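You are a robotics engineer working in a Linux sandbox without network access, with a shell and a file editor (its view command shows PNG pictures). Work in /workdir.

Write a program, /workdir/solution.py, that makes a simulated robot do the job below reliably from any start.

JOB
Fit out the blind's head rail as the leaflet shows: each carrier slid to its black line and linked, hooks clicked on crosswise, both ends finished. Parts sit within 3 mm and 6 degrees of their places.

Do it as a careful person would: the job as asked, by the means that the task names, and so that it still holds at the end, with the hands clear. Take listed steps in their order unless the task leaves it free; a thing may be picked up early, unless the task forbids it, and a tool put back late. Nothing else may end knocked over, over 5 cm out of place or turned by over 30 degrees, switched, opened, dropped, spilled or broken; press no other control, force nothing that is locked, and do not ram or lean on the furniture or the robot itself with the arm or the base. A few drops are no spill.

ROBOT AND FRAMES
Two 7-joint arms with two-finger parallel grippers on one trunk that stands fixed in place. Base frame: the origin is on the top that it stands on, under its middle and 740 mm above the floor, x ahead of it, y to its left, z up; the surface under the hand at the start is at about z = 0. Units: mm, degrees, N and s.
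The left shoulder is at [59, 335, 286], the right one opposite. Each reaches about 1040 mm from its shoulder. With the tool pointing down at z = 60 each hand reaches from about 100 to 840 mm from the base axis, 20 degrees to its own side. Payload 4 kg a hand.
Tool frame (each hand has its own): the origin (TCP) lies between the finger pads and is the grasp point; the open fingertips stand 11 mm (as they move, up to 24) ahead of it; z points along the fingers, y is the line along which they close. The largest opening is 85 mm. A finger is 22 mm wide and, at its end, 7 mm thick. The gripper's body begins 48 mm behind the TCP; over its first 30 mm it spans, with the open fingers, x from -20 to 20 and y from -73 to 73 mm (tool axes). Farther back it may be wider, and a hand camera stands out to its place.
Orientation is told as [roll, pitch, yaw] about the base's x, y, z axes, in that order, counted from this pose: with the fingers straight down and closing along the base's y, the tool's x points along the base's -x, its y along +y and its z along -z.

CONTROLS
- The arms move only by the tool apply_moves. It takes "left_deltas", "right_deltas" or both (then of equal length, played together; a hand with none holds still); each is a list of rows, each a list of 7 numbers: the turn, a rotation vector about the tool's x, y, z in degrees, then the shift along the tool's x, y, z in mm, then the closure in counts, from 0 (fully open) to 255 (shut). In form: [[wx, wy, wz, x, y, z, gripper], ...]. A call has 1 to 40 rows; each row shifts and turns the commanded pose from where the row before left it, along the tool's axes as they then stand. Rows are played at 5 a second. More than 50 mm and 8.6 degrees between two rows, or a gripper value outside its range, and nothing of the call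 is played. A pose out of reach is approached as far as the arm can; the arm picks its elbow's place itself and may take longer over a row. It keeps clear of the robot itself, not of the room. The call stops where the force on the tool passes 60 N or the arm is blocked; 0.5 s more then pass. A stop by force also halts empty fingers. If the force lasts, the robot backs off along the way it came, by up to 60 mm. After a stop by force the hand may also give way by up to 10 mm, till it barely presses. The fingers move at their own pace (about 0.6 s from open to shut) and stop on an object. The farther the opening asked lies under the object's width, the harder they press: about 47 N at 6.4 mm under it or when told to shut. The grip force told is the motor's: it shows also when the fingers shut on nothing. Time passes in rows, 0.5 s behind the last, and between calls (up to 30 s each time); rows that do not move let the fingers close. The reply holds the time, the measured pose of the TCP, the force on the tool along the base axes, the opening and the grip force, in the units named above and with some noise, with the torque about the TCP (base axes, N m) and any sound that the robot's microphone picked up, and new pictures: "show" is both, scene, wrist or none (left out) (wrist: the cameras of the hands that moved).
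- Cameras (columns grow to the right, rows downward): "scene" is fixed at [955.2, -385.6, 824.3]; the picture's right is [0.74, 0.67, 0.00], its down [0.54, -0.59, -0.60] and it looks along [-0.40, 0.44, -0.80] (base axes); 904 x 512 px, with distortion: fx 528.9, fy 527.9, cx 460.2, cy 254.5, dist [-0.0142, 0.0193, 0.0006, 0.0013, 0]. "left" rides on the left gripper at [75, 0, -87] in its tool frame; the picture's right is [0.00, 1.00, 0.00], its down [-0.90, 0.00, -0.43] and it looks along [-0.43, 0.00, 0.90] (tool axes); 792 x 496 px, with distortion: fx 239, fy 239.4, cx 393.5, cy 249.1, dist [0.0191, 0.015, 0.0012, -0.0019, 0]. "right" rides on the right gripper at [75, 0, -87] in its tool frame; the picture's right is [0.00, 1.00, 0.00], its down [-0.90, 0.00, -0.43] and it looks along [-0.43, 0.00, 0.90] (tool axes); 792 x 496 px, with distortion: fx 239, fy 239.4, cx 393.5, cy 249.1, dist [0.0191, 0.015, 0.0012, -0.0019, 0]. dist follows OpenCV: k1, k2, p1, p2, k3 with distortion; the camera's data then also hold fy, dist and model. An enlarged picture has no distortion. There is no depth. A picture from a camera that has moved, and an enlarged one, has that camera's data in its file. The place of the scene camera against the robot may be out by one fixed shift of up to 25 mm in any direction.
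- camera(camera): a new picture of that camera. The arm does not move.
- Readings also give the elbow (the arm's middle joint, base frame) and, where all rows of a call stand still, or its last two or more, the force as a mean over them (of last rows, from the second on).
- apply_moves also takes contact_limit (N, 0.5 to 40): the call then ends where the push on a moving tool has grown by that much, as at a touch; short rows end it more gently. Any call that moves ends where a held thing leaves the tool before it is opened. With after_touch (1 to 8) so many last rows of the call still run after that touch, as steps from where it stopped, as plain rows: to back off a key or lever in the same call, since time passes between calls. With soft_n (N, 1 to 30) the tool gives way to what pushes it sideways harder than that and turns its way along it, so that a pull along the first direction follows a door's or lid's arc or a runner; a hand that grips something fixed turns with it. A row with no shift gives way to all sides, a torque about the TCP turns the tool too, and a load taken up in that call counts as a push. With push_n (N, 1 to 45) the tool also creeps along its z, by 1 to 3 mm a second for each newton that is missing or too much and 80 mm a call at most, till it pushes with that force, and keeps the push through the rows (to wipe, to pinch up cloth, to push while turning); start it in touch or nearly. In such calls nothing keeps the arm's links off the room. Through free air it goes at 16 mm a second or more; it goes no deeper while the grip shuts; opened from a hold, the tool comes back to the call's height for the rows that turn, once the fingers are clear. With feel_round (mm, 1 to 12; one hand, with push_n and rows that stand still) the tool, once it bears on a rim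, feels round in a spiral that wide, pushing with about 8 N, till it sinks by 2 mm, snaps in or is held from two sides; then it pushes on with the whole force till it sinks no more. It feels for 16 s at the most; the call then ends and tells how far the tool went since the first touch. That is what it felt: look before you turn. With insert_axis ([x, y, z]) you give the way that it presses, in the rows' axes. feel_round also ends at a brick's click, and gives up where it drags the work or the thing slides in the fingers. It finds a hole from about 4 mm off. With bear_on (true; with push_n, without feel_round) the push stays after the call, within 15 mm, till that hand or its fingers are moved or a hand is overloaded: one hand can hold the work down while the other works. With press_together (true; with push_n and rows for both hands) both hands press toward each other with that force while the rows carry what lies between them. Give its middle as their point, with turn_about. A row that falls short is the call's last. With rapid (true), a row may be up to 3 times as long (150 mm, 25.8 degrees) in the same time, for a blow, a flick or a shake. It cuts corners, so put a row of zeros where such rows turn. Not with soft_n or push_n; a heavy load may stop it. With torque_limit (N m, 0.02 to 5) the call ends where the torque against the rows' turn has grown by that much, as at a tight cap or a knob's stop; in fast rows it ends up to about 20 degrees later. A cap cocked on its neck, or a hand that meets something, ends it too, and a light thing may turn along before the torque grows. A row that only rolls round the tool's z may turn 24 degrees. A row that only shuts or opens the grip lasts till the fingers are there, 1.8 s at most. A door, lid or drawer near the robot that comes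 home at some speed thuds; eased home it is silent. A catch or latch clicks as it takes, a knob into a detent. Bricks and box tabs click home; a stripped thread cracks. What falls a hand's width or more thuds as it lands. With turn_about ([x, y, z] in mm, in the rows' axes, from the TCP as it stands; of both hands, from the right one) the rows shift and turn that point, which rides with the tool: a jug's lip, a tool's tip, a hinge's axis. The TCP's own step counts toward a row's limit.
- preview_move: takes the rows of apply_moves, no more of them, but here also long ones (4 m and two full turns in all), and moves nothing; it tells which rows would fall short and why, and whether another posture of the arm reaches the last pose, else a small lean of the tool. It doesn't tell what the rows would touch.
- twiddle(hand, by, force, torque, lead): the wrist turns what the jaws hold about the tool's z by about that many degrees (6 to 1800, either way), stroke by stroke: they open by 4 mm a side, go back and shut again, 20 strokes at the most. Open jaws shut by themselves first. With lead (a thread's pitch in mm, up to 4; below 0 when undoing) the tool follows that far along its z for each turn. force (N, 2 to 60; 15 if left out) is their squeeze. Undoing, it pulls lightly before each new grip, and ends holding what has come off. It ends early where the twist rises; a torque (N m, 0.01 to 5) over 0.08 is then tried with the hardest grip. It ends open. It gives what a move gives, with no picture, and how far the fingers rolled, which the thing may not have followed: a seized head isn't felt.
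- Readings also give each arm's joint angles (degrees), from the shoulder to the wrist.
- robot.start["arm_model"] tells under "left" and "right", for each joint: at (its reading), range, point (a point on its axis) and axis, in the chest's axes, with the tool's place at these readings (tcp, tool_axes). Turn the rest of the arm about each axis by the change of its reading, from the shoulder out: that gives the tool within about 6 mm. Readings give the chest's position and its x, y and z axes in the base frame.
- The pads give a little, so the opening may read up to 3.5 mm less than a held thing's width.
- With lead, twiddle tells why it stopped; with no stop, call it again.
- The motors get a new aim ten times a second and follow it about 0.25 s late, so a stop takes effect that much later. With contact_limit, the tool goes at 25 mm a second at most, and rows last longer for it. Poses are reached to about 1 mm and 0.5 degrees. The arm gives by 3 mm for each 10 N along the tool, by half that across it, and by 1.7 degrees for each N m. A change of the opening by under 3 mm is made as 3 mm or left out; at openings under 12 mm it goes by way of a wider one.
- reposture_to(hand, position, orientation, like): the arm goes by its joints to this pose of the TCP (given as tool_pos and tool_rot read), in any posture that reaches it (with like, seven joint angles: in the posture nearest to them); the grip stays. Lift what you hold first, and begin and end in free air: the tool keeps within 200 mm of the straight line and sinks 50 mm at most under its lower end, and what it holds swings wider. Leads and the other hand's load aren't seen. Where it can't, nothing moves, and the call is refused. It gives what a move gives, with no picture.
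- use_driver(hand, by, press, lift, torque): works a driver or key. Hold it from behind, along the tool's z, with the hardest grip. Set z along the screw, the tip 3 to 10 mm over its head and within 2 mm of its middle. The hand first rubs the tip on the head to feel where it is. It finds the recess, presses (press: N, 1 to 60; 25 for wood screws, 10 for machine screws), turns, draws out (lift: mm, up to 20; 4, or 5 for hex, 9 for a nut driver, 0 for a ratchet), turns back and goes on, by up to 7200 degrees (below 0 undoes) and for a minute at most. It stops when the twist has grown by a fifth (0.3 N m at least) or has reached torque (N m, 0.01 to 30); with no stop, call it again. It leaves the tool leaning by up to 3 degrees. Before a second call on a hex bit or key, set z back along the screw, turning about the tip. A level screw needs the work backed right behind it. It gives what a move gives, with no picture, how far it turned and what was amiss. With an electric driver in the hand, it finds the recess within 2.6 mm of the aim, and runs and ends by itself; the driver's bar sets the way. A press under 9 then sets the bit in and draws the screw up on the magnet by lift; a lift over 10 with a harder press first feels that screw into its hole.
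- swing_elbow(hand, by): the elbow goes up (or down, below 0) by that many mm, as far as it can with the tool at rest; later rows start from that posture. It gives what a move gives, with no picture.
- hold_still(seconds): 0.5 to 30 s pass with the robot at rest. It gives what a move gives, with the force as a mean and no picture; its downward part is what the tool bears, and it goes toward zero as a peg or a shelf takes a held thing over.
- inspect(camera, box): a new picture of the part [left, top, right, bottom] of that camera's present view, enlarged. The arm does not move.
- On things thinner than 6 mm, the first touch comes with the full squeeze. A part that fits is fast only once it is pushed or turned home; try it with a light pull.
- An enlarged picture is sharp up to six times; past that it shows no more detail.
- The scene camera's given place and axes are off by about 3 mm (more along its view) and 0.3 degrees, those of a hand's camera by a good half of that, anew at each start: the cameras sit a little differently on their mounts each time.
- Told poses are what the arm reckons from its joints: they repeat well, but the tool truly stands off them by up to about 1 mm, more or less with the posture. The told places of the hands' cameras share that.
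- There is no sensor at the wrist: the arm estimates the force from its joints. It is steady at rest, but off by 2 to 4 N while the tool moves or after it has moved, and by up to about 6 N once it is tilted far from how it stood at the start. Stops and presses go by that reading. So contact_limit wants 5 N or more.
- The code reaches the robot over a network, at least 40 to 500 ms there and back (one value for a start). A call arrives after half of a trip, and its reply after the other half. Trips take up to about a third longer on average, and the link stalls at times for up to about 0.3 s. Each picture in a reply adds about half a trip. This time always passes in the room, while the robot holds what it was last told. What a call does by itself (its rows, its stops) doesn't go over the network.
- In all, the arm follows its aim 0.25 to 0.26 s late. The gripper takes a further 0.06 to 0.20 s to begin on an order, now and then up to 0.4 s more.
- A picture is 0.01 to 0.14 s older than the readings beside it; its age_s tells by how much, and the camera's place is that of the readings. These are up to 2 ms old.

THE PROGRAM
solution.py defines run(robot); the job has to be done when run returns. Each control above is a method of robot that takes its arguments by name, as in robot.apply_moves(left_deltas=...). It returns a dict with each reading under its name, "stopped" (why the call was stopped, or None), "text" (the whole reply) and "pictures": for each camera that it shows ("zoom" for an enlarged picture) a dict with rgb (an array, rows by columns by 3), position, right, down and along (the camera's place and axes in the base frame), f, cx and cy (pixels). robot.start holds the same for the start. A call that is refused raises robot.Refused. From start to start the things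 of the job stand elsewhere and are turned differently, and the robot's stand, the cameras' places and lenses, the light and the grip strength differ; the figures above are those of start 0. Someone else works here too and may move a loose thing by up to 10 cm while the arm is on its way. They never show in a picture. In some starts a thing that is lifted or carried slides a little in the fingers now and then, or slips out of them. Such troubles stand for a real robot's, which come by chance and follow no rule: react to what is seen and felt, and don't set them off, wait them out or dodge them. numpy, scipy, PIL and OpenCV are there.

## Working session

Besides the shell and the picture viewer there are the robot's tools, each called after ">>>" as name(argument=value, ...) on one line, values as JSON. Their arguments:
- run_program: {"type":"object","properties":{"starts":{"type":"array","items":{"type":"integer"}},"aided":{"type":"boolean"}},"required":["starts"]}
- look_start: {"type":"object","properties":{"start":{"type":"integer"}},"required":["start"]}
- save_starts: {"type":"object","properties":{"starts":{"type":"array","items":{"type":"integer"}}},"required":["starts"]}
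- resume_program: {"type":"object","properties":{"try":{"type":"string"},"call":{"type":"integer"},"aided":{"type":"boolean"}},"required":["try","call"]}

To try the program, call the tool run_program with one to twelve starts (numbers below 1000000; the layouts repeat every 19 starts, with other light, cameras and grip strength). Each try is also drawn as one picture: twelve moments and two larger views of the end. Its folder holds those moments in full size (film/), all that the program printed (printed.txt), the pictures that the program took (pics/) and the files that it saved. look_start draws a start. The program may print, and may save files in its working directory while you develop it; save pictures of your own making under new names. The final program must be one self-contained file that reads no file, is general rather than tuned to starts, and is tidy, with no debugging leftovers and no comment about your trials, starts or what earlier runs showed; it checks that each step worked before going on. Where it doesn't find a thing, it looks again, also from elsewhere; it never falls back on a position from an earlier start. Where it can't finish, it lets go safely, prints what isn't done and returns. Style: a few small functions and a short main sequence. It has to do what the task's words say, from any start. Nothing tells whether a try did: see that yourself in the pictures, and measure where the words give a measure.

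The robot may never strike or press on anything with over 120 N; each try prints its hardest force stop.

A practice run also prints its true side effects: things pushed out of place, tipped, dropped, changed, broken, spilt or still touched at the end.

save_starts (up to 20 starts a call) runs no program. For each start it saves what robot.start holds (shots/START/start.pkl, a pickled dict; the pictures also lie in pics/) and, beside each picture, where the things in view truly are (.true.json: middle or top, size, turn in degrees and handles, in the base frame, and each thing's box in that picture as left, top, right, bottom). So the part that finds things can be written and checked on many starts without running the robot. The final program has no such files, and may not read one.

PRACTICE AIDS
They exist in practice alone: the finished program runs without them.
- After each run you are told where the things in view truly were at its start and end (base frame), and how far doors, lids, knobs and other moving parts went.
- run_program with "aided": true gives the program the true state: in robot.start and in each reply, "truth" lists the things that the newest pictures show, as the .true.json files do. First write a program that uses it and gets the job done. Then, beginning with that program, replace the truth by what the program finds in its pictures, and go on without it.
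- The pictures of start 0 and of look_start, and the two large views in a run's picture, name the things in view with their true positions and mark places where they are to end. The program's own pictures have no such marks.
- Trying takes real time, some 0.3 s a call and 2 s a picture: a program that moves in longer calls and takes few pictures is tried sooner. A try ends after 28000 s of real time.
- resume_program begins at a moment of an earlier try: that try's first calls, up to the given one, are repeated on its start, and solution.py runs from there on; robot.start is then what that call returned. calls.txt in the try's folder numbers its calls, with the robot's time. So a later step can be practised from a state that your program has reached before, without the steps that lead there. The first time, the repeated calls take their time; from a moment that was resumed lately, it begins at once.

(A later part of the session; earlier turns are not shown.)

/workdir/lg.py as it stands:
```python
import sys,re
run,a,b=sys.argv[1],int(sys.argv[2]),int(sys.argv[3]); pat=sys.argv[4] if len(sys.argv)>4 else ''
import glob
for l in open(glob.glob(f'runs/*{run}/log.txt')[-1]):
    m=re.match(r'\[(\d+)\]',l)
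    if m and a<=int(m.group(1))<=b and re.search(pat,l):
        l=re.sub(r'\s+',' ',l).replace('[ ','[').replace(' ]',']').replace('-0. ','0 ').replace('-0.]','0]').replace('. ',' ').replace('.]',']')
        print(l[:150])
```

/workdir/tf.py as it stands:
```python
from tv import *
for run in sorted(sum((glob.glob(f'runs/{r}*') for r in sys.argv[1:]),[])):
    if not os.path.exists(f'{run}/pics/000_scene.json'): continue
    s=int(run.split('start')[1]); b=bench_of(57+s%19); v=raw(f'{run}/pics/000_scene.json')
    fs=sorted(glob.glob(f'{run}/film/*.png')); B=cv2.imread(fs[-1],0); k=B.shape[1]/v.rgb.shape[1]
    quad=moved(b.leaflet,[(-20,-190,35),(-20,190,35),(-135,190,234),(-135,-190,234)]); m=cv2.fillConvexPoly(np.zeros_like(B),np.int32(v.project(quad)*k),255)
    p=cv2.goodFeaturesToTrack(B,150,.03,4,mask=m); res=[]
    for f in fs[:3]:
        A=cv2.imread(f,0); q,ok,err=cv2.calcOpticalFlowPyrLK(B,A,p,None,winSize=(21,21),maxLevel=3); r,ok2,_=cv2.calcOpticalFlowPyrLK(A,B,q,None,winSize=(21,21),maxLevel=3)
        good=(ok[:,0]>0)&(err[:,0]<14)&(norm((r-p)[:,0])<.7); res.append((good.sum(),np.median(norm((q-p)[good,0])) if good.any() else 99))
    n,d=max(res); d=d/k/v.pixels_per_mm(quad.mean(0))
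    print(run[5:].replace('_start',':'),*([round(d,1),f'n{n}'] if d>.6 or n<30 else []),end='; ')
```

>>> run_program(starts=[178,187,181,176,172,159,188,189])

```text
start 178: the program ran to its end; ended at 1942 s after 919 calls; force stops 0; side effects: none; picture: runs/035_start178/film.png
truly, at the start (base frame, mm): blind head rail middle [316.0, 24.0, 22.0], turned -134.0 degrees; slat carrier middle [567.0, 48.0, 33.0], turned -110.0 degrees; slat carrier middle [721.0, 209.0, 33.0], turned 150.0 degrees; slat carrier middle [580.0, 222.0, 25.0], turned 73.0 degrees; slat carrier middle [546.0, 168.0, 25.0], turned 114.0 degrees; slat carrier middle [577.0, -70.0, 29.0], turned -175.0 degrees; red end stop middle [634.0, 28.0, 26.0], turned -137.0 degrees; grey end plug middle [765.0, 97.0, 21.0], turned -81.0 degrees; blue spacer link middle [342.0, -216.0, 15.0], turned -26.0 degrees; blue spacer link middle [286.0, -287.0, 15.0], turned 113.0 degrees; blue spacer link middle [407.0, -185.0, 15.0], turned 135.0 degrees; blue spacer link middle [343.0, -332.0, 12.0], turned -153.0 degrees; black slat hook middle [245.0, -223.0, 25.0], turned 45.0 degrees; black slat hook middle [226.0, -169.0, 9.0], turned 28.0 degrees; black slat hook middle [258.0, -139.0, 12.0], turned 150.0 degrees; black slat hook middle [370.0, -124.0, 16.0], turned 147.0 degrees
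truly, at the end (base frame, mm): blind head rail middle [358.0, 67.0, 22.0], turned -134.0 degrees; slat carrier middle [413.0, 124.0, 28.0], turned 46.0 degrees; slat carrier middle [300.0, 8.0, 28.0], turned -134.0 degrees; slat carrier middle [356.0, 66.0, 28.0], turned 46.0 degrees; slat carrier middle [468.0, 182.0, 28.0], turned -134.0 degrees; slat carrier middle [244.0, -52.0, 28.0], turned 47.0 degrees; red end stop middle [222.0, -74.0, 21.0], turned -134.0 degrees; grey end plug middle [209.0, -88.0, 16.0], turned -134.0 degrees; blue spacer link middle [385.0, 94.0, 46.0], turned 46.0 degrees; blue spacer link middle [328.0, 37.0, 46.0], turned -134.0 degrees; blue spacer link middle [440.0, 152.0, 46.0], turned -134.0 degrees; blue spacer link middle [272.0, -22.0, 46.0], turned 46.0 degrees; black slat hook middle [468.0, 182.0, 60.0], turned 46.0 degrees; black slat hook middle [300.0, 8.0, 60.0], turned 46.0 degrees; black slat hook middle [356.0, 66.0, 60.0], turned 46.0 degrees; black slat hook middle [244.0, -52.0, 60.0], turned 47.0 degrees
Part 5 (carrier): the carrier is not where it was.
Part 7 (end plug): the end plug does not go into the rail.
The head rail is fitted out.

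start 187: the program ran to its end; ended at 1968 s after 879 calls; force stops 0; side effects: none; picture: runs/035_start187/film.png
truly, at the start (base frame, mm): blind head rail middle [419.0, -62.0, 22.0], turned 90.0 degrees; slat carrier middle [584.0, -40.0, 29.0], turned 125.0 degrees; slat carrier middle [496.0, 45.0, 33.0], turned -68.0 degrees; slat carrier middle [576.0, 165.0, 33.0], turned -128.0 degrees; slat carrier middle [473.0, 239.0, 28.0], turned 179.0 degrees; slat carrier middle [679.0, 24.0, 30.0], turned 149.0 degrees; red end stop middle [661.0, 119.0, 26.0], turned 108.0 degrees; grey end plug middle [656.0, 180.0, 24.0], turned 163.0 degrees; blue spacer link middle [615.0, -350.0, 15.0], turned 180.0 degrees; blue spacer link middle [615.0, -290.0, 15.0], turned 180.0 degrees; blue spacer link middle [615.0, -230.0, 15.0], turned 180.0 degrees; blue spacer link middle [645.0, -106.0, 13.0], turned 148.0 degrees; black slat hook middle [408.0, -306.0, 9.0], turned 22.0 degrees; black slat hook middle [471.0, -402.0, 8.0], turned -65.0 degrees; black slat hook middle [503.0, -317.0, 16.0], turned -72.0 degrees; black slat hook middle [541.0, -229.0, 16.0], turned -2.0 degrees
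truly, at the end (base frame, mm): blind head rail middle [419.0, -68.0, 22.0], turned 89.0 degrees; slat carrier middle [418.0, -228.0, 28.0], turned 89.0 degrees; slat carrier middle [419.0, -147.0, 28.0], turned -91.0 degrees; slat carrier middle [420.0, -66.0, 28.0], turned 89.0 degrees; slat carrier middle [421.0, 16.0, 28.0], turned 89.0 degrees; slat carrier middle [421.0, 97.0, 28.0], turned -90.0 degrees; red end stop middle [422.0, 128.0, 21.0], turned 90.0 degrees; grey end plug middle [421.0, 147.0, 16.0], turned 89.0 degrees; blue spacer link middle [420.0, -106.0, 46.0], turned -91.0 degrees; blue spacer link middle [421.0, 57.0, 46.0], turned -91.0 degrees; blue spacer link middle [421.0, -24.0, 46.0], turned -91.0 degrees; blue spacer link middle [419.0, -187.0, 46.0], turned 89.0 degrees; black slat hook middle [421.0, 97.0, 60.0], turned -91.0 degrees; black slat hook middle [419.0, -147.0, 60.0], turned -91.0 degrees; black slat hook middle [420.0, -66.0, 60.0], turned -91.0 degrees; black slat hook middle [418.0, -228.0, 60.0], turned 89.0 degrees
Part 5 (carrier): the left hand lost its part.
Part 14 (hook): the right hand lost its part.
Part 17 (wand eye): the left hand lost its part.
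Part 17 (wand eye): the wand eye is not where it was.
The head rail is fitted out.

start 181: the program ran to its end; ended at 1914 s after 858 calls; force stops 0; side effects: none; picture: runs/035_start181/film.png
truly, at the start (base frame, mm): blind head rail middle [416.0, 33.0, 22.0], turned 87.0 degrees; slat carrier middle [579.0, 130.0, 33.0], turned -160.0 degrees; slat carrier middle [476.0, 178.0, 29.0], turned 112.0 degrees; slat carrier middle [559.0, 223.0, 33.0], turned 179.0 degrees; slat carrier middle [440.0, 317.0, 25.0], turned 21.0 degrees; slat carrier middle [682.0, 95.0, 29.0], turned -84.0 degrees; red end stop middle [648.0, 189.0, 26.0], turned -126.0 degrees; grey end plug middle [660.0, 304.0, 24.0], turned -13.0 degrees; blue spacer link middle [479.0, -230.0, 7.0], turned -89.0 degrees; blue spacer link middle [588.0, -239.0, 15.0], turned 56.0 degrees; blue spacer link middle [599.0, -137.0, 15.0], turned 113.0 degrees; blue spacer link middle [635.0, -20.0, 15.0], turned 126.0 degrees; black slat hook middle [452.0, -290.0, 8.0], turned 147.0 degrees; black slat hook middle [528.0, -216.0, 25.0], turned 90.0 degrees; black slat hook middle [528.0, -160.0, 25.0], turned 90.0 degrees; black slat hook middle [537.0, -24.0, 16.0], turned 153.0 degrees
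truly, at the end (base frame, mm): blind head rail middle [417.0, 30.0, 22.0], turned 87.0 degrees; slat carrier middle [417.0, 33.0, 28.0], turned 87.0 degrees; slat carrier middle [422.0, 113.0, 28.0], turned -93.0 degrees; slat carrier middle [412.0, -49.0, 28.0], turned 87.0 degrees; slat carrier middle [408.0, -129.0, 28.0], turned -93.0 degrees; slat carrier middle [425.0, 194.0, 28.0], turned 87.0 degrees; red end stop middle [427.0, 226.0, 21.0], turned 87.0 degrees; grey end plug middle [428.0, 245.0, 16.0], turned 87.0 degrees; blue spacer link middle [424.0, 155.0, 46.0], turned 87.0 degrees; blue spacer link middle [419.0, 72.0, 46.0], turned 86.0 degrees; blue spacer link middle [415.0, -8.0, 46.0], turned -94.0 degrees; blue spacer link middle [410.0, -90.0, 46.0], turned -93.0 degrees; black slat hook middle [425.0, 194.0, 60.0], turned 86.0 degrees; black slat hook middle [412.0, -49.0, 60.0], turned 87.0 degrees; black slat hook middle [408.0, -129.0, 60.0], turned 87.0 degrees; black slat hook middle [422.0, 113.0, 60.0], turned 87.0 degrees
Part 11 (link): the left arm was stopped in row 38 (left hand): the arm was blocked (forearm on something outside); the commanded pose is now the measured one.
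Part 11 (link): the left hand lost its part.
The head rail is fitted out.

start 176: the program ran to its end; ended at 1674 s after 876 calls; force stops 0; side effects: none; picture: runs/035_start176/film.png
truly, at the start (base frame, mm): blind head rail middle [370.0, -20.0, 22.0], turned 90.0 degrees; slat carrier middle [635.0, 275.0, 28.0], turned 81.0 degrees; slat carrier middle [508.0, 188.0, 33.0], turned -78.0 degrees; slat carrier middle [452.0, 227.0, 33.0], turned 23.0 degrees; slat carrier middle [482.0, 310.0, 33.0], turned -136.0 degrees; slat carrier middle [576.0, 13.0, 30.0], turned 68.0 degrees; red end stop middle [638.0, 77.0, 7.0], turned -170.0 degrees; grey end plug middle [572.0, 215.0, 24.0], turned 90.0 degrees; blue spacer link middle [555.0, -302.0, 15.0], turned 95.0 degrees; blue spacer link middle [361.0, -319.0, 7.0], turned -175.0 degrees; blue spacer link middle [562.0, -191.0, 15.0], turned -115.0 degrees; blue spacer link middle [565.0, -110.0, 15.0], turned -148.0 degrees; black slat hook middle [498.0, -338.0, 25.0], turned 91.0 degrees; black slat hook middle [508.0, -236.0, 16.0], turned -6.0 degrees; black slat hook middle [410.0, -223.0, 9.0], turned 98.0 degrees; black slat hook middle [442.0, -188.0, 8.0], turned -17.0 degrees
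truly, at the end (base frame, mm): blind head rail middle [369.0, -23.0, 22.0], turned 90.0 degrees; slat carrier middle [369.0, 140.0, 28.0], turned -90.0 degrees; slat carrier middle [370.0, -20.0, 28.0], turned 90.0 degrees; slat carrier middle [370.0, -101.0, 28.0], turned -90.0 degrees; slat carrier middle [370.0, 61.0, 28.0], turned 90.0 degrees; slat carrier middle [370.0, -183.0, 28.0], turned -90.0 degrees; red end stop middle [369.0, 173.0, 21.0], turned -90.0 degrees; grey end plug middle [368.0, 192.0, 16.0], turned 90.0 degrees; blue spacer link middle [371.0, -142.0, 46.0], turned -90.0 degrees; blue spacer link middle [370.0, 102.0, 46.0], turned -90.0 degrees; blue spacer link middle [370.0, 20.0, 46.0], turned -90.0 degrees; blue spacer link middle [370.0, -61.0, 46.0], turned -90.0 degrees; black slat hook middle [370.0, -183.0, 60.0], turned 90.0 degrees; black slat hook middle [370.0, -101.0, 60.0], turned -90.0 degrees; black slat hook middle [369.0, 140.0, 60.0], turned -90.0 degrees; black slat hook middle [370.0, 61.0, 60.0], turned 90.0 degrees
The head rail is fitted out.

start 172: the program ran to its end; ended at 1722 s after 868 calls; force stops 0; side effects: none; picture: runs/035_start172/film.png
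truly, at the start (base frame, mm): blind head rail middle [420.0, 30.0, 22.0], turned 90.0 degrees; slat carrier middle [681.0, 92.0, 30.0], turned 64.0 degrees; slat carrier middle [615.0, 245.0, 33.0], turned -38.0 degrees; slat carrier middle [510.0, 336.0, 33.0], turned -171.0 degrees; slat carrier middle [478.0, 165.0, 29.0], turned -139.0 degrees; slat carrier middle [673.0, 315.0, 33.0], turned 172.0 degrees; red end stop middle [559.0, 132.0, 26.0], turned -108.0 degrees; grey end plug middle [611.0, 114.0, 24.0], turned -6.0 degrees; blue spacer link middle [579.0, -244.0, 15.0], turned -78.0 degrees; blue spacer link middle [615.0, -300.0, 15.0], turned -90.0 degrees; blue spacer link middle [585.0, -108.0, 15.0], turned -107.0 degrees; blue spacer link middle [669.0, -198.0, 14.0], turned -167.0 degrees; black slat hook middle [532.0, -161.0, 16.0], turned 118.0 degrees; black slat hook middle [479.0, -207.0, 8.0], turned 52.0 degrees; black slat hook middle [394.0, -234.0, 8.0], turned 98.0 degrees; black slat hook middle [493.0, -110.0, 13.0], turned 119.0 degrees
truly, at the end (base frame, mm): blind head rail middle [420.0, 28.0, 22.0], turned 90.0 degrees; slat carrier middle [421.0, 192.0, 28.0], turned 90.0 degrees; slat carrier middle [419.0, -50.0, 28.0], turned -90.0 degrees; slat carrier middle [421.0, 31.0, 28.0], turned 90.0 degrees; slat carrier middle [420.0, 111.0, 28.0], turned -90.0 degrees; slat carrier middle [420.0, -130.0, 28.0], turned 90.0 degrees; red end stop middle [421.0, 224.0, 21.0], turned -90.0 degrees; grey end plug middle [420.0, 243.0, 16.0], turned 90.0 degrees; blue spacer link middle [420.0, -90.0, 46.0], turned 91.0 degrees; blue spacer link middle [421.0, -9.0, 46.0], turned -91.0 degrees; blue spacer link middle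 [421.0, 153.0, 46.0], turned -91.0 degrees; blue spacer link middle [421.0, 70.0, 46.0], turned -90.0 degrees; black slat hook middle [421.0, 31.0, 60.0], turned -90.0 degrees; black slat hook middle [420.0, 111.0, 60.0], turned 90.0 degrees; black slat hook middle [419.0, -50.0, 60.0], turned -90.0 degrees; black slat hook middle [420.0, -130.0, 60.0], turned -91.0 degrees
The head rail is fitted out.

start 159: the program ran to its end; ended at 1769 s after 828 calls; force stops 0; side effects: none; picture: runs/035_start159/film.png
truly, at the start (base frame, mm): blind head rail middle [316.0, 24.0, 22.0], turned -134.0 degrees; slat carrier middle [567.0, 48.0, 33.0], turned -110.0 degrees; slat carrier middle [721.0, 209.0, 33.0], turned 150.0 degrees; slat carrier middle [580.0, 222.0, 25.0], turned 73.0 degrees; slat carrier middle [546.0, 168.0, 25.0], turned 114.0 degrees; slat carrier middle [577.0, -70.0, 29.0], turned -175.0 degrees; red end stop middle [634.0, 28.0, 26.0], turned -137.0 degrees; grey end plug middle [765.0, 97.0, 21.0], turned -81.0 degrees; blue spacer link middle [342.0, -216.0, 15.0], turned -26.0 degrees; blue spacer link middle [286.0, -287.0, 15.0], turned 113.0 degrees; blue spacer link middle [407.0, -185.0, 15.0], turned 135.0 degrees; blue spacer link middle [343.0, -332.0, 12.0], turned -153.0 degrees; black slat hook middle [245.0, -223.0, 25.0], turned 45.0 degrees; black slat hook middle [226.0, -169.0, 9.0], turned 28.0 degrees; black slat hook middle [258.0, -139.0, 12.0], turned 150.0 degrees; black slat hook middle [370.0, -124.0, 16.0], turned 147.0 degrees
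truly, at the end (base frame, mm): blind head rail middle [318.0, 26.0, 22.0], turned -134.0 degrees; slat carrier middle [316.0, 24.0, 28.0], turned 46.0 degrees; slat carrier middle [204.0, -93.0, 28.0], turned -134.0 degrees; slat carrier middle [261.0, -34.0, 28.0], turned 46.0 degrees; slat carrier middle [428.0, 142.0, 28.0], turned -134.0 degrees; slat carrier middle [372.0, 82.0, 28.0], turned -133.0 degrees; red end stop middle [183.0, -116.0, 21.0], turned -134.0 degrees; grey end plug middle [169.0, -129.0, 16.0], turned -134.0 degrees; blue spacer link middle [288.0, -5.0, 46.0], turned -133.0 degrees; blue spacer link middle [232.0, -64.0, 46.0], turned 47.0 degrees; blue spacer link middle [345.0, 54.0, 46.0], turned 46.0 degrees; blue spacer link middle [399.0, 113.0, 46.0], turned -133.0 degrees; black slat hook middle [428.0, 142.0, 60.0], turned 46.0 degrees; black slat hook middle [261.0, -34.0, 60.0], turned -134.0 degrees; black slat hook middle [316.0, 24.0, 60.0], turned 46.0 degrees; black slat hook middle [204.0, -93.0, 60.0], turned 47.0 degrees
Part 4 (carrier): the carrier is not where it was.
The head rail is fitted out.

start 188: the program ran to its end; ended at 1162 s after 540 calls; force stops 0; side effects: none; picture: runs/035_start188/film.png
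truly, at the start (base frame, mm): blind head rail middle [367.0, -133.0, 22.0], turned 90.0 degrees; slat carrier middle [488.0, -30.0, 33.0], turned 90.0 degrees; slat carrier middle [434.0, 28.0, 30.0], turned 12.0 degrees; slat carrier middle [550.0, 116.0, 33.0], turned 146.0 degrees; slat carrier middle [509.0, 26.0, 33.0], turned 158.0 degrees; slat carrier middle [634.0, -74.0, 28.0], turned 4.0 degrees; red end stop middle [536.0, -49.0, 26.0], turned 34.0 degrees; grey end plug middle [637.0, 140.0, 12.0], turned 45.0 degrees; blue spacer link middle [557.0, -386.0, 15.0], turned -46.0 degrees; blue spacer link middle [562.0, -322.0, 15.0], turned 5.0 degrees; blue spacer link middle [565.0, -280.0, 15.0], turned 180.0 degrees; blue spacer link middle [583.0, -217.0, 15.0], turned 79.0 degrees; black slat hook middle [357.0, -444.0, 8.0], turned -68.0 degrees; black slat hook middle [426.0, -309.0, 8.0], turned 90.0 degrees; black slat hook middle [449.0, -440.0, 15.0], turned -176.0 degrees; black slat hook middle [487.0, -225.0, 16.0], turned -7.0 degrees
truly, at the end (base frame, mm): blind head rail middle [367.0, -146.0, 22.0], turned 90.0 degrees; slat carrier middle [367.0, -306.0, 28.0], turned -90.0 degrees; slat carrier middle [367.0, -63.0, 28.0], turned -90.0 degrees; slat carrier middle [367.0, -226.0, 28.0], turned 90.0 degrees; slat carrier middle [367.0, -144.0, 28.0], turned 90.0 degrees; slat carrier middle [366.0, 18.0, 28.0], turned -90.0 degrees; red end stop middle [365.0, 50.0, 21.0], turned -90.0 degrees; grey end plug middle [369.0, 88.0, 16.0], turned 91.0 degrees; blue spacer link middle [557.0, -386.0, 15.0], turned -46.0 degrees; blue spacer link middle [562.0, -322.0, 15.0], turned 5.0 degrees; blue spacer link middle [565.0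, -280.0, 15.0], turned 180.0 degrees; blue spacer link middle [583.0, -217.0, 15.0], turned 79.0 degrees; black slat hook middle [357.0, -444.0, 8.0], turned -68.0 degrees; black slat hook middle [426.0, -309.0, 8.0], turned 90.0 degrees; black slat hook middle [449.0, -440.0, 15.0], turned -176.0 degrees; black slat hook middle [487.0, -225.0, 16.0], turned -7.0 degrees
Part 7 (end plug): the lines on the rail do not show.
Part 7 (end plug): the right hand met something.
Part 7 (end plug): the right hand met something.
Part 7 (end plug): the right hand met something.
Part 7 (end plug): the right hand met something.
Part 7 (end plug): the right hand met something.
Part 7 (end plug): the right hand met something.
Part 7 (end plug): the right hand met something.
Part 7 (end plug): the right hand met something.
Not done or not sure: link (part 8), link (part 9), link (part 10), link (part 11), hook (part 12), hook (part 13), hook (part 14), hook (part 15), hook (part 16), wand eye (part 17)

start 189: the program ran to its end; ended at 1924 s after 927 calls; force stops 0; side effects: none; picture: runs/035_start189/film.png
truly, at the start (base frame, mm): blind head rail middle [362.0, -25.0, 22.0], turned 92.0 degrees; slat carrier middle [616.0, 19.0, 25.0], turned 62.0 degrees; slat carrier middle [478.0, 168.0, 33.0], turned -104.0 degrees; slat carrier middle [402.0, 310.0, 25.0], turned 99.0 degrees; slat carrier middle [499.0, 268.0, 33.0], turned 82.0 degrees; slat carrier middle [613.0, 107.0, 28.0], turned 3.0 degrees; red end stop middle [579.0, 272.0, 26.0], turned -78.0 degrees; grey end plug middle [571.0, 232.0, 24.0], turned -73.0 degrees; blue spacer link middle [550.0, -344.0, 15.0], turned 158.0 degrees; blue spacer link middle [484.0, -333.0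, 15.0], turned -114.0 degrees; blue spacer link middle [543.0, -275.0, 15.0], turned 178.0 degrees; blue spacer link middle [536.0, -99.0, 15.0], turned -92.0 degrees; black slat hook middle [379.0, -324.0, 9.0], turned -81.0 degrees; black slat hook middle [404.0, -192.0, 8.0], turned 160.0 degrees; black slat hook middle [417.0, -323.0, 9.0], turned -166.0 degrees; black slat hook middle [410.0, -124.0, 9.0], turned -78.0 degrees
truly, at the end (base frame, mm): blind head rail middle [361.0, -27.0, 22.0], turned 92.0 degrees; slat carrier middle [363.0, -106.0, 28.0], turned -88.0 degrees; slat carrier middle [366.0, -188.0, 28.0], turned 92.0 degrees; slat carrier middle [359.0, 55.0, 28.0], turned -88.0 degrees; slat carrier middle [361.0, -25.0, 28.0], turned -88.0 degrees; slat carrier middle [357.0, 136.0, 28.0], turned -89.0 degrees; red end stop middle [356.0, 169.0, 21.0], turned -88.0 degrees; grey end plug middle [354.0, 188.0, 16.0], turned 92.0 degrees; blue spacer link middle [365.0, -146.0, 46.0], turned -88.0 degrees; blue spacer link middle [358.0, 96.0, 46.0], turned -89.0 degrees; blue spacer link middle [363.0, -65.0, 46.0], turned -88.0 degrees; blue spacer link middle [360.0, 16.0, 46.0], turned -88.0 degrees; black slat hook middle [363.0, -106.0, 60.0], turned -88.0 degrees; black slat hook middle [361.0, -25.0, 60.0], turned 92.0 degrees; black slat hook middle [359.0, 55.0, 60.0], turned -89.0 degrees; black slat hook middle [357.0, 136.0, 60.0], turned 92.0 degrees
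Part 3 (carrier): the carrier did not come between the fingers.
Part 13 (hook): the hook did not come between the fingers.
Part 14 (hook): the right hand lost its part.
The head rail is fitted out.
```

```bash
cd /workdir; python3 tf.py 035; echo; grep -n "PUT_IN 6\|TROUBLE" runs/035_start188/log.txt | head -5; n=$(grep -m1 "PUT_IN 6" runs/035_start188/log.txt | tr -d '[]' | cut -d' ' -f1); python3 lg.py 035_start188 $n $((n+90)) 'STAND|fit|lines|TROUBLE|PUSH|HAND|plan|STOP' | cut -c1-150 | head -70
```

```text
035:159; 035:172; 035:176; 035:178; 035:181; 035:187 1.0 n86; 035:188; 035:189; 
455:[270] PUT_IN 6
504:[307] TROUBLE put_in the lines on the rail do not show
522:[329] PUT_IN 6
534:[336] TROUBLE put_in the right hand met something
552:[358] PUT_IN 6
[270] plan end plug [636.6 141.5 13.9] left cost 4.9 w 42 tilt 45 -> [510.1 0.1 7.7] 45 crowd 0.0 1.8s 
[275] plan end plug [636.7 139.5 11.9] left cost 4.3 w 42 tilt 45 -> [510.1 0.1 7.7] 45 crowd 0.0 1.0s 
[285] plan end plug [510 0 23.9] right cost 1.6 w 42 tilt 0 -> FINAL 0 crowd 0.0 0.5s 
[290] plan end plug [508.7 1.1 23.4] right cost 0.8 w 42 tilt 4 -> FINAL 0 crowd 0.0 0.5s 
[298] lines 0.84 0.1 
[298] lines 0.46 -50.0 
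[298] fit rail 0.82 [0.1 -0.8 0 0 0 0.1] 
[298] STAND_UP 
[303] lines 0.83 -0.0 
[303] lines 0.46 -50.1 
[303] fit rail 0.74 [0 0.9 0 0 0 -0.1] 
[303] fit plug 0.37 [2.4 -1.4 0 0 0 0] in rail [459.9 -2 0] 
[305] lines 0.21 0.6 
[305] lines 0.05 -17.5 
[305] HAND_OVER 6 
[307] TROUBLE put_in the lines on the rail do not show 
[329] PUSH_HOME 6 
[333] lines 0.82 -1.3 
[333] lines 0.57 -51.4 
[333] fit rail 0.81 [-1.3 -0.7 0 0 0 0] 
[333] fit plug 0.45 [-2.5 0 0 0 0 0] in rail [428.4 0 0] 
[335] r [365 95.9 56.4] e [0.5 -0.6 25.4] 0.1 F [-1.3 -0.9 0] w 0.0 p [534 47 144] STOP the force on the tool changed by as much as 
[336] r [364.7 97 56.4] e [0.2 0.5 25.4] 0.2 F [-1.3 -1 0] w 0.0 p [535 47 144] STOP the force on the tool changed by as much as 
[336] TROUBLE put_in the right hand met something 
[358] PUSH_HOME 6 
```

```bash
cd /workdir; n=$(grep -m1 "TROUBLE put_on the left arm" runs/035_start181/log.txt | tr -d '[]' | cut -d' ' -f1); python3 lg.py 035_start181 $((n-12)) $((n+8)) | cut -c1-230; grep -h SWING runs/035*/log.txt | cut -c1-170
```

```text
[418] r [309.9 -630 230.6] e [-0.1 0 0.6] 0.1 F [2.9 0.4 -0.4] w 21.7 p [465 61 1] 
[419] l [512.1 -176.5 111.6] e [0.4 0.1 -0.4] 0.1 F [2.7 0.3 -1.2] w 27.9 p [697 80 11] 
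[420] l [512.3 -176.2 112] e [0.6 0.4 0.5] 0.1 F [2.6 0.3 -1.2] w 27.9 p [697 80 11] 
[422] l [416.1 -231.8 112.3] e [-0.3 -0.2 0.3] 0.1 F [1.9 0.4 -1.6] w 27.9 p [684 77 2] 
[423] l [416.5 -231.5 111.8] e [0.1 0.1 0.3] 0.1 F [1.9 0.5 -1.6] w 27.9 p [684 76 2] 
[424] seen link 0.71 [479.3 -230.2 6.5] was [479.1 -230.1 6.5] tilt 90 low 0.0 
[424] neighbour hook 0.7 [528.2 -216.3 24] was [528.7 -215.4 24.7] tilt 0 low 7.5 
[424] neighbour hook 0.69 [451.9 -290 8.3] was [451.7 -288.9 8.4] tilt 109 low 0.0 
[424] plan link [479.3 -230.2 6.5] left cost 6.9 w 23.8 tilt 30 -> [590 160 8] 60 crowd 0.0 0.7s 
[425] fingers 32.8 32.9 [2 0.4 -1.6] 
[426] l [447.2 -230.5 112] e [0.1 0 0] 0.5 F [2.3 0 -1.8] w 32.9 p [619 53 93] 
[427] l [447.6 -230.4 55.1] e [0.5 0.1 -0.1] 0.4 F [1.5 -0.6 0.9] w 32.9 p [613 48 88] 
[428] l [462.5 -231 29.3] e [0.4 -0.6 0.1] 0.1 F [1.5 -0.3 0] w 32.9 p [620 47 87] 
[429] fingers 0 23.9 [1.4 -0.6 0.7] 
[430] l [579.3 133.9 157.2] e [0.6 -6.4 13.2] 2.7 F [-0.5 2 -3.3] w 23.9 p [574 80 -136] J[82 80 84 81 -24 63 -79] elbow [129.9, -79.9, 348.9] STOP th
[430] TROUBLE put_on the left arm was stopped in row 38 (left hand): the arm was blocked (forearm on something outside); the commanded pose is now the
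[430] MAKE_SAFE 
[431] l [579.6 133.7 335.3] e [0.3 -0.2 0.3] 0.1 F [1.4 1.6 -2.2] w 23.9 p [612 93 -118] J[81 66 92 71 -14 75 -71] elbow [135.2, -49.8, 450.9] 
[432] UNWIND 
[434] fingers 10 9.9 [1.6 -0.2 -0.7] 
[434] TROUBLE make_safe the left hand lost its part 
[434] MAKE_SAFE 
[434] SURVEY 
[435] l [582.4 196.4 335.5] e [-0.4 0.6 0.5] 0.3 F [1.5 -0.8 -1.7] w 9.9 p [648 90 -15] 
[436] fingers 85.2 85.2 [1.4 -0.8 -1.8] 
[571] SWING {'hand': 'right', 'by': 93.00710302113549} [449.0, -277.0, 438.1] [8.5, 69.0, -14.5, 61.6, -67.9, 53.3, 125.7] None
[659] SWING {'hand': 'left', 'by': 200} [416.9, 284.9, 504.0] [8.1, 59.1, -19.9, 92.3, -58.2, 58.8, 141.5] None
[504] SWING {'hand': 'right', 'by': 101.34881173368899} [423.1, -205.0, 458.2] [19.9, 66.1, -11.9, 68.1, -75.2, 50.4, 116.9] None
[520] SWING {'hand': 'right', 'by': 134.99549542287315} [363.0, -554.2, 473.1] [-35.7, 63.7, -12.0, 80.6, -50.4, 87.5, 144.0] None
[647] SWING {'hand': 'right', 'by': 140.74681144255953} [322.9, -84.1, 503.0] [44.0, 58.6, 21.0, 75.9, 33.3, 82.6, -132.6] None
[742] SWING {'hand': 'left', 'by': 117.43266927076928} [413.0, 247.0, 499.1] [14.1, 59.6, -9.8, 85.4, -61.0, 68.5, 140.6] None
[468] SWING {'hand': 'right', 'by': 96.27654298263963} [401.0, -246.1, 516.9] [14.8, 56.8, -12.5, 79.0, -72.4, 47.3, 124.4] None
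[519] SWING {'hand': 'right', 'by': 93.5768678706994} [433.0, -207.2, 436.3] [19.1, 68.7, 21.5, 62.0, 32.9, 89.1, -136.6] None
[555] SWING {'hand': 'right', 'by': 113.11980473541178} [394.0, -550.0, 417.1] [-32.6, 72.1, -18.1, 54.3, -23.9, 105.0, 127.8] None
```

```bash
cd /workdir; ls; wc -l src/*.py; cat src/i_steps.py
```

```text
__pycache__
after.txt
before.txt
build.sh
cal.py
collect.py
dbg.py
dev.py
dev2.py
ev.py
gs.py
lg.py
lib0.py
meas2.py
measure.py
mont.py
o0.txt
o1.txt
off.py
pads.py
pfit.py
pics
res.py
rp.py
runs
shots
show.py
snaps.py
solution.py
src
src_029
src_032b
start0
sub.py
t1.py
t10.py
t2.py
t3.py
t4.py
t5.py
t6.py
t7.py
t8.py
t9.py
ta.py
tb.py
tc.py
td.py
te.py
tf.py
tg.py
tk.py
tl.py
tp.py
tr.py
ts.py
ts2.py
tu.py
tv.py
tw.py
tx.py
ty.py
tz.py
x1.py
xlib.py
zc.py
zm.py
  163 src/a_geo.py
  165 src/b_view.py
  101 src/c_parts.py
  110 src/d_scene.py
  188 src/e_arm.py
  116 src/f_bench.py
  100 src/g_plan.py
  133 src/h_moves.py
  326 src/i_steps.py
 1402 total


# ---------------------------------------------------------------- taking parts

def pick_up(bench, move):
    arm, tool = move.arm, move.part.T @ move.grip.T
    arm.set_fingers(move.grip.width + SPARE)
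    travel(bench, arm, tool @ shift(z=-30))
    arm.creep(tool)
    close_on(move)
    arm.grasp = move.grip.T


def close_on(move):
    arm, width = move.arm, move.grip.width
    arm.set_fingers(0)
    arm.load = move
    if not .5 * width - 1 < arm.width < width + 2.5:
        let_go(arm)
        raise Trouble(f'the {move.part.kind.name} did not come between the fingers')


def let_go(arm):
    """Opens a little and draws the fingers back."""
    arm.set_fingers(min(max(arm.width, arm.load.grip.width) + SPARE, 85))
    arm.load = None
    arm.go(arm.aim @ shift(z=-8), arm.aim @ shift(z=-30), step=12)


def set_down(bench, move, place):
    """Sets the held part on the table or a board."""
    arm, tool = move.arm, place @ move.grip.T
    travel(bench, arm, shift(z=22) @ tool)
    arm.touch(shift(z=-.4) @ tool)
    move.part.T = place
    let_go(arm)


def prepare(bench, parts, goals=()):
    """Plans a move and looks at its part, until the plan rests on a close look."""
    for part in parts:
        part.seen_by.clear()
    while True:
        move = plan(bench, parts, goals)
        if move is None:
            unseen = [part for part in parts if not part.seen_by]
            require(unseen, f'no way was found to take the {parts[0].kind.name}')
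            look_closely(bench, unseen[0])
        elif move.arm in move.part.seen_by:
            return move
        else:
            look_closely(bench, move.part, move.arm)


def in_the_way(bench, move):
    """The loose parts that the hand would run into on a move's way in."""
    others = [part for part in bench.loose if part is not move.part]
    gaps = hand_gaps(bench.others(move.part), move.part.T @ move.grip.T, move.grip.width)
    return [part for part, room in zip(others, gaps) if room < 0]


def fetch(bench, kind, place):
    """Takes a part so that it can be brought to a place in the rail's axes; first clears the way to the rail."""
    for _ in range(10):
        strays = [part for part in bench.loose if gap(LANE, bench.rail, part.kind.shape, part.T) < 0]
        parts = [part for part in strays or bench.loose if part.kind is kind]
        require(parts or strays, f'no {kind.name} was found')
        goals = [bench.rail @ place @ twin for twin in kind.twins]
        move = prepare(bench, parts, goals) if parts and len(strays) < 2 else prepare(bench, strays[:1])
        for blocker in in_the_way(bench, move)[:1]:
            move = min(move, prepare(bench, [blocker]), key=lambda m: len(in_the_way(bench, m)))
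        pick_up(bench, move)
        if move.final:
            move.arm.grasp = inv(bench.rail @ place) @ move.goal @ move.grip.T
            return move.arm
        set_down(bench, move, move.goal)
    raise Trouble(f'the {kind.name} could not be taken')


def hand_over(bench, arm, step, T):
    """Leaves the held part in the rail."""
    bench.loose.remove(arm.load.part)
    bench.fitted[step] = T
    let_go(arm)


# ---------------------------------------------------------------- carriers, stop and plug

MOUTH = box(LENGTH - 62, LENGTH + 40, -30, 30, 15, 45)


def stand_up(bench, arm, x):
    """Stands the load on the table in line with the rail and takes it anew, so that it is truly upright."""
    tool = bench.rail @ shift(x) @ arm.grasp
    arm.touch(tool)
    arm.set_fingers(arm.load.grip.width + SPARE)
    if mismatch(tool, arm.T)[0] > 1:
        arm.creep(shift(z=3) @ tool, tool)
    close_on(arm.load)
    arm.grasp = shift(z=(arm.T - tool)[2, 3]) @ arm.grasp


def look_at_mouth(bench, arm):
    """Finds the rail's open end and the upright load; returns how far along the rail the load is."""
    view = arm.photo(moved(bench.rail, MOUTH))
    track_rail(bench, view.behind([arm.held]))
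    shape, T = arm.held
    T, score = locate(shape, [T], [view.behind(bench.assembly())], (6, 6, 0), .7, slack=FLAT)
    if score > .4:
        arm.grasp = shift(*(inv(T) @ arm.T - arm.grasp)[:2, 3]) @ arm.grasp
    return (inv(bench.rail) @ arm.held[1])[0, 3]


def guide_in(bench, arm, flush, end, height):
    """Tries the load in the open end, where its nose is flush at some x; goes on unless the rail gives way."""
    arm.creep(bench.rail @ shift(flush + 16, 0, height) @ arm.grasp)
    look_at_mouth(bench, arm)
    for goal in (flush - 11, end, end):
        arm.move(bench.rail @ shift(goal, 0, height) @ arm.grasp, contact_limit=14)
        x = look_at_mouth(bench, arm)
        if x < end + 4 or x > flush - 5:
            break
    return x < end + 4


def slide_in(bench, step):
    """Brings a carrier, the stop or the plug to the rail's open end and guides it in."""
    kind, seat = SEATS[step]
    flush = LENGTH - kind.shape.corners[:, 0].min()
    arm = fetch(bench, kind, shift(flush + 16))
    travel(bench, arm, bench.rail @ shift(flush + 16, 0, 25) @ arm.grasp)
    track_rail(bench, arm.photo(moved(bench.rail, MOUTH)).behind([arm.held]))
    try:
        for rise in (.6, .3, .9, .6):
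            stand_up(bench, arm, flush + 16)
            if guide_in(bench, arm, flush, max(flush - 36, seat[0, 3] + (kind is PLUG)), seat[2, 3] + rise):
                return
            arm.creep(bench.rail @ shift(flush + 16, 0, seat[2, 3] + rise) @ arm.grasp)
        raise Trouble(f'the {kind.name} does not go into the rail')
    finally:
        x = (inv(bench.rail) @ arm.T @ inv(arm.grasp))[0, 3]
        if arm.load and x < flush - 2:
            hand_over(bench, arm, step, shift(x, 0, seat[2, 3]))


def find_slider(bench, arm, step):
    """How far along the rail a part in it is; the latest, if missed twice, counts as loose again."""
    for span in (8, 62):
        region = box(-52 - span, 47 + span, -28, 28, 20, 50)
        view = arm.photo(moved(bench.rail @ shift(bench.fitted[step][0, 3]), region))
        track_rail(bench, view)
        T = track_part(bench, view, step, span)
        if T is not None:
            bench.fitted[step][0, 3] = T[0, 3]
            return T[0, 3]
    if step in bench.missed and step == max(bench.fitted):
        del bench.fitted[step]
    bench.missed ^= {step}
    raise Trouble(f'the {SEATS[step][0].name} is not where it was put')


def push_home(bench, step):
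    """Pushes a part along the rail to its place with the shut fingers, a stretch at a time."""
    kind, seat = SEATS[step]
    reach, goal, x = kind.shape.corners[:, 0].max() + 11, seat[0, 3], bench.fitted[step][0, 3]

    def pusher(at, lean, rise=0.):
        tip = shift(at + reach, 0, (6 if kind is PLUG else 22 + abs(lean) / 4) + rise)
        return bench.rail @ tip @ turn(lean * X) @ upright_tool(tip_length(0) * Z)

    options = list(itertools.product(bench.arms, (0, -12, 12)))
    arm, lean = options[easiest(bench, [(a, [pusher(x, b), pusher(goal, b)], abs(b) / 5) for a, b in options])]
    travel(bench, arm, pusher(x + 6, lean, 40))
    arm.set_fingers(0)
    for pushes in range(12):
        x = find_slider(bench, arm, step)
        if (pushes and x < goal + .6 + pushes / 2) if kind is PLUG else x < goal + 1.2:
            break
        end = max(x - 56, goal + 4) if x > goal + 12 else goal - (kind is PLUG)
        if arm.T[2, 3] > pusher(x, lean, 5)[2, 3]:
            arm.creep(pusher(x + 6, lean, 40), pusher(x + 6, lean))
        arm.move(pusher(x + 6, lean), pusher(end, lean), contact_limit=15)
        x = bench.fitted[step][0, 3] = min(x, end + (inv(bench.rail) @ (arm.T - pusher(end, lean)))[0, 3])
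        if kind is PLUG:  # from low down, a hook would hide the last black line
            arm.go(pusher(x + 6, lean), pusher(x + 6, lean, 40))
    arm.go(*(bench.rail @ shift(5, 0, z) @ inv(bench.rail) @ arm.aim for z in (0, 25)))
    require(x < goal + 2.5, f'the {kind.name} is not at its place')


def put_in(bench, step):
    if step not in bench.fitted:
        slide_in(bench, step)
    push_home(bench, step)


def true_up(bench, step, tolerance):
    """Looks at a part once more; if it has crept along the rail, takes it from above and shifts it back."""
    if SEATS[step][0] is PLUG:
        return push_home(bench, step)
    top = max(other for other in bench.fitted if SEATS[other][1][0, 3] == SEATS[step][1][0, 3])
    kind, seat = SEATS[top]
    options = list(itertools.product(bench.arms, grips(kind)[:2]))
    arm, grip = options[easiest(bench, [(a, [bench.rail @ seat @ g.T], 0) for a, g in options])]

    def holder(off, rise=0.):
        return bench.rail @ shift(off, 0, rise) @ seat @ grip.T

    travel(bench, arm, holder(0, 32))
    arm.set_fingers(grip.width + SPARE)
    for _ in range(3):
        off = find_slider(bench, arm, top) - seat[0, 3]
        if abs(off) < tolerance:
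            return
        bench.shifted.add(step)
        arm.creep(holder(off, 32), holder(off))
        arm.set_fingers(0)
        arm.move(holder(0), contact_limit=12)
        bench.fitted[step][0, 3] = bench.fitted[top][0, 3] = seat[0, 3]
        arm.set_fingers(grip.width + SPARE)
        arm.go(holder(0, 32), step=12)


# ---------------------------------------------------------------- links, hooks and eye

def press_home(arm, tool, snaps):
    """Presses straight down from a tool pose: lightly, or ever harder till a snap; returns whether the load is home."""
    aim = shift(z=-1) @ tool
    for _ in range(15 if snaps else 1):
        aim = shift(*arm.force[:2] / 4, -3) @ aim
        if arm.snapped or norm(arm.force) > 52 or arm.move(aim, step=4):
            break
    height = (arm.T - tool)[2, 3]
    arm.move(shift(z=height - .5) @ tool, step=4)
    return arm.snapped if snaps else height < 1.7


def pins(bench, view, step):
    """Where a link, a hook or the eye has to go; a hook goes to where its carrier truly stands."""
    kind, seat = SEATS[step]
    if kind is not HOOK:
        return seat
    carrier = track_part(bench, view, abs(LINES - seat[0, 3]).argmin(), 8)
    require(carrier is not None, 'a carrier is not at its line')
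    return shift(*carrier[:2, 3], seat[2, 3])


def put_on(bench, step):
    """Sets a link, a hook or the eye onto its pins and presses it home."""
    if step in bench.fitted:
        return
    kind, seat = SEATS[step]
    arm = fetch(bench, kind, seat)
    region = moved(bench.rail @ seat, box(-48, 48, -28, 28, -20, 55))
    travel(bench, arm, bench.rail @ seat @ shift(z=32) @ arm.grasp)
    for aside in ((0, 0), (0, 0), (0, 1.3), (0, -1.3), (1.3, 0), (-1.3, 0)):
        view = arm.photo(region)
        track_load(arm, view)
        track_rail(bench, view.behind([arm.held]))
        place = pins(bench, view.behind([arm.held]), step)
        tool, arm.snapped = bench.rail @ shift(*aside) @ place @ arm.grasp, False
        arm.creep(shift(z=17) @ tool)
        if arm.touch(shift(z=1) @ tool) < 3.6 and press_home(arm, tool, kind is not LINK):
            hand_over(bench, arm, step, place.copy())
            if kind is LINK:
                check_link(bench, arm.photo(region), step)
            return
        arm.go(shift(z=32) @ tool, step=10)
    raise Trouble(f'the {kind.name} does not go onto its pin')


def check_link(bench, view, step):
    """Makes sure that a link stayed on its pins."""
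    track_rail(bench, view)
    T = track_part(bench, view, step, 5, (9, 9, .5, 2, 2, 9))
    if T is None or any(mismatch(T, SEATS[step][1]) > (3, 6)):
        del bench.fitted[step]
        raise Trouble('the link did not stay on its pins')


# ---------------------------------------------------------------- the job

def make_safe(bench):
    """Puts back what the hand still holds."""
    if bench.busy.load:
        set_down(bench, bench.busy.load, bench.busy.load.part.T)


def persist(bench, action, step, tries):
    """Does one step, with a new look over the table after each setback; returns whether it worked."""
    for bench.tries in range(tries):
        try:
            if bench.unsure:
                make_safe(bench)
                survey(bench)
                bench.unsure = False
            action(bench, step)
            return True
        except (Trouble, bench.busy.robot.Refused) as trouble:
            print(f'Part {step + 1} ({SEATS[step][0].name}): {trouble}.')
            bench.setbacks, bench.unsure = bench.setbacks + 1, True
    return False


def check_over(bench, steps):
    """Checks fitted parts, pass after pass till none had to be shifted; returns those that stay in doubt."""
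    for tolerance in (1.3, 1.6, 1.9, 2.1, 2.3):
        check, bench.shifted = functools.partial(true_up, tolerance=tolerance), set()
        doubts = {step for step in steps if not persist(bench, check, step, 3)}
        if not bench.shifted:
            break
    return doubts | bench.shifted


def run(robot):
    bench, doubts = Bench(robot), set()
    stages = [(put_in, range(7), [5, 4, 3, 2, 1, 0]), (put_on, range(7, 17), [6, 5, 4, 3, 2, 1, 0, 7, 8, 9, 10])]
    for action, steps, checks in stages:
        if not all(persist(bench, action, step, 9) for step in steps):
            break
        doubts = check_over(bench, checks)
    for action in (make_safe, park):
        with contextlib.suppress(Trouble, robot.Refused):
            action(bench)
    undone = [f'{kind.name} (part {step + 1})' for step, (kind, _) in enumerate(SEATS)
              if step not in bench.fitted or step in doubts]
    print('Not done or not sure: ' + ', '.join(undone) if undone else 'The head rail is fitted out.')
```

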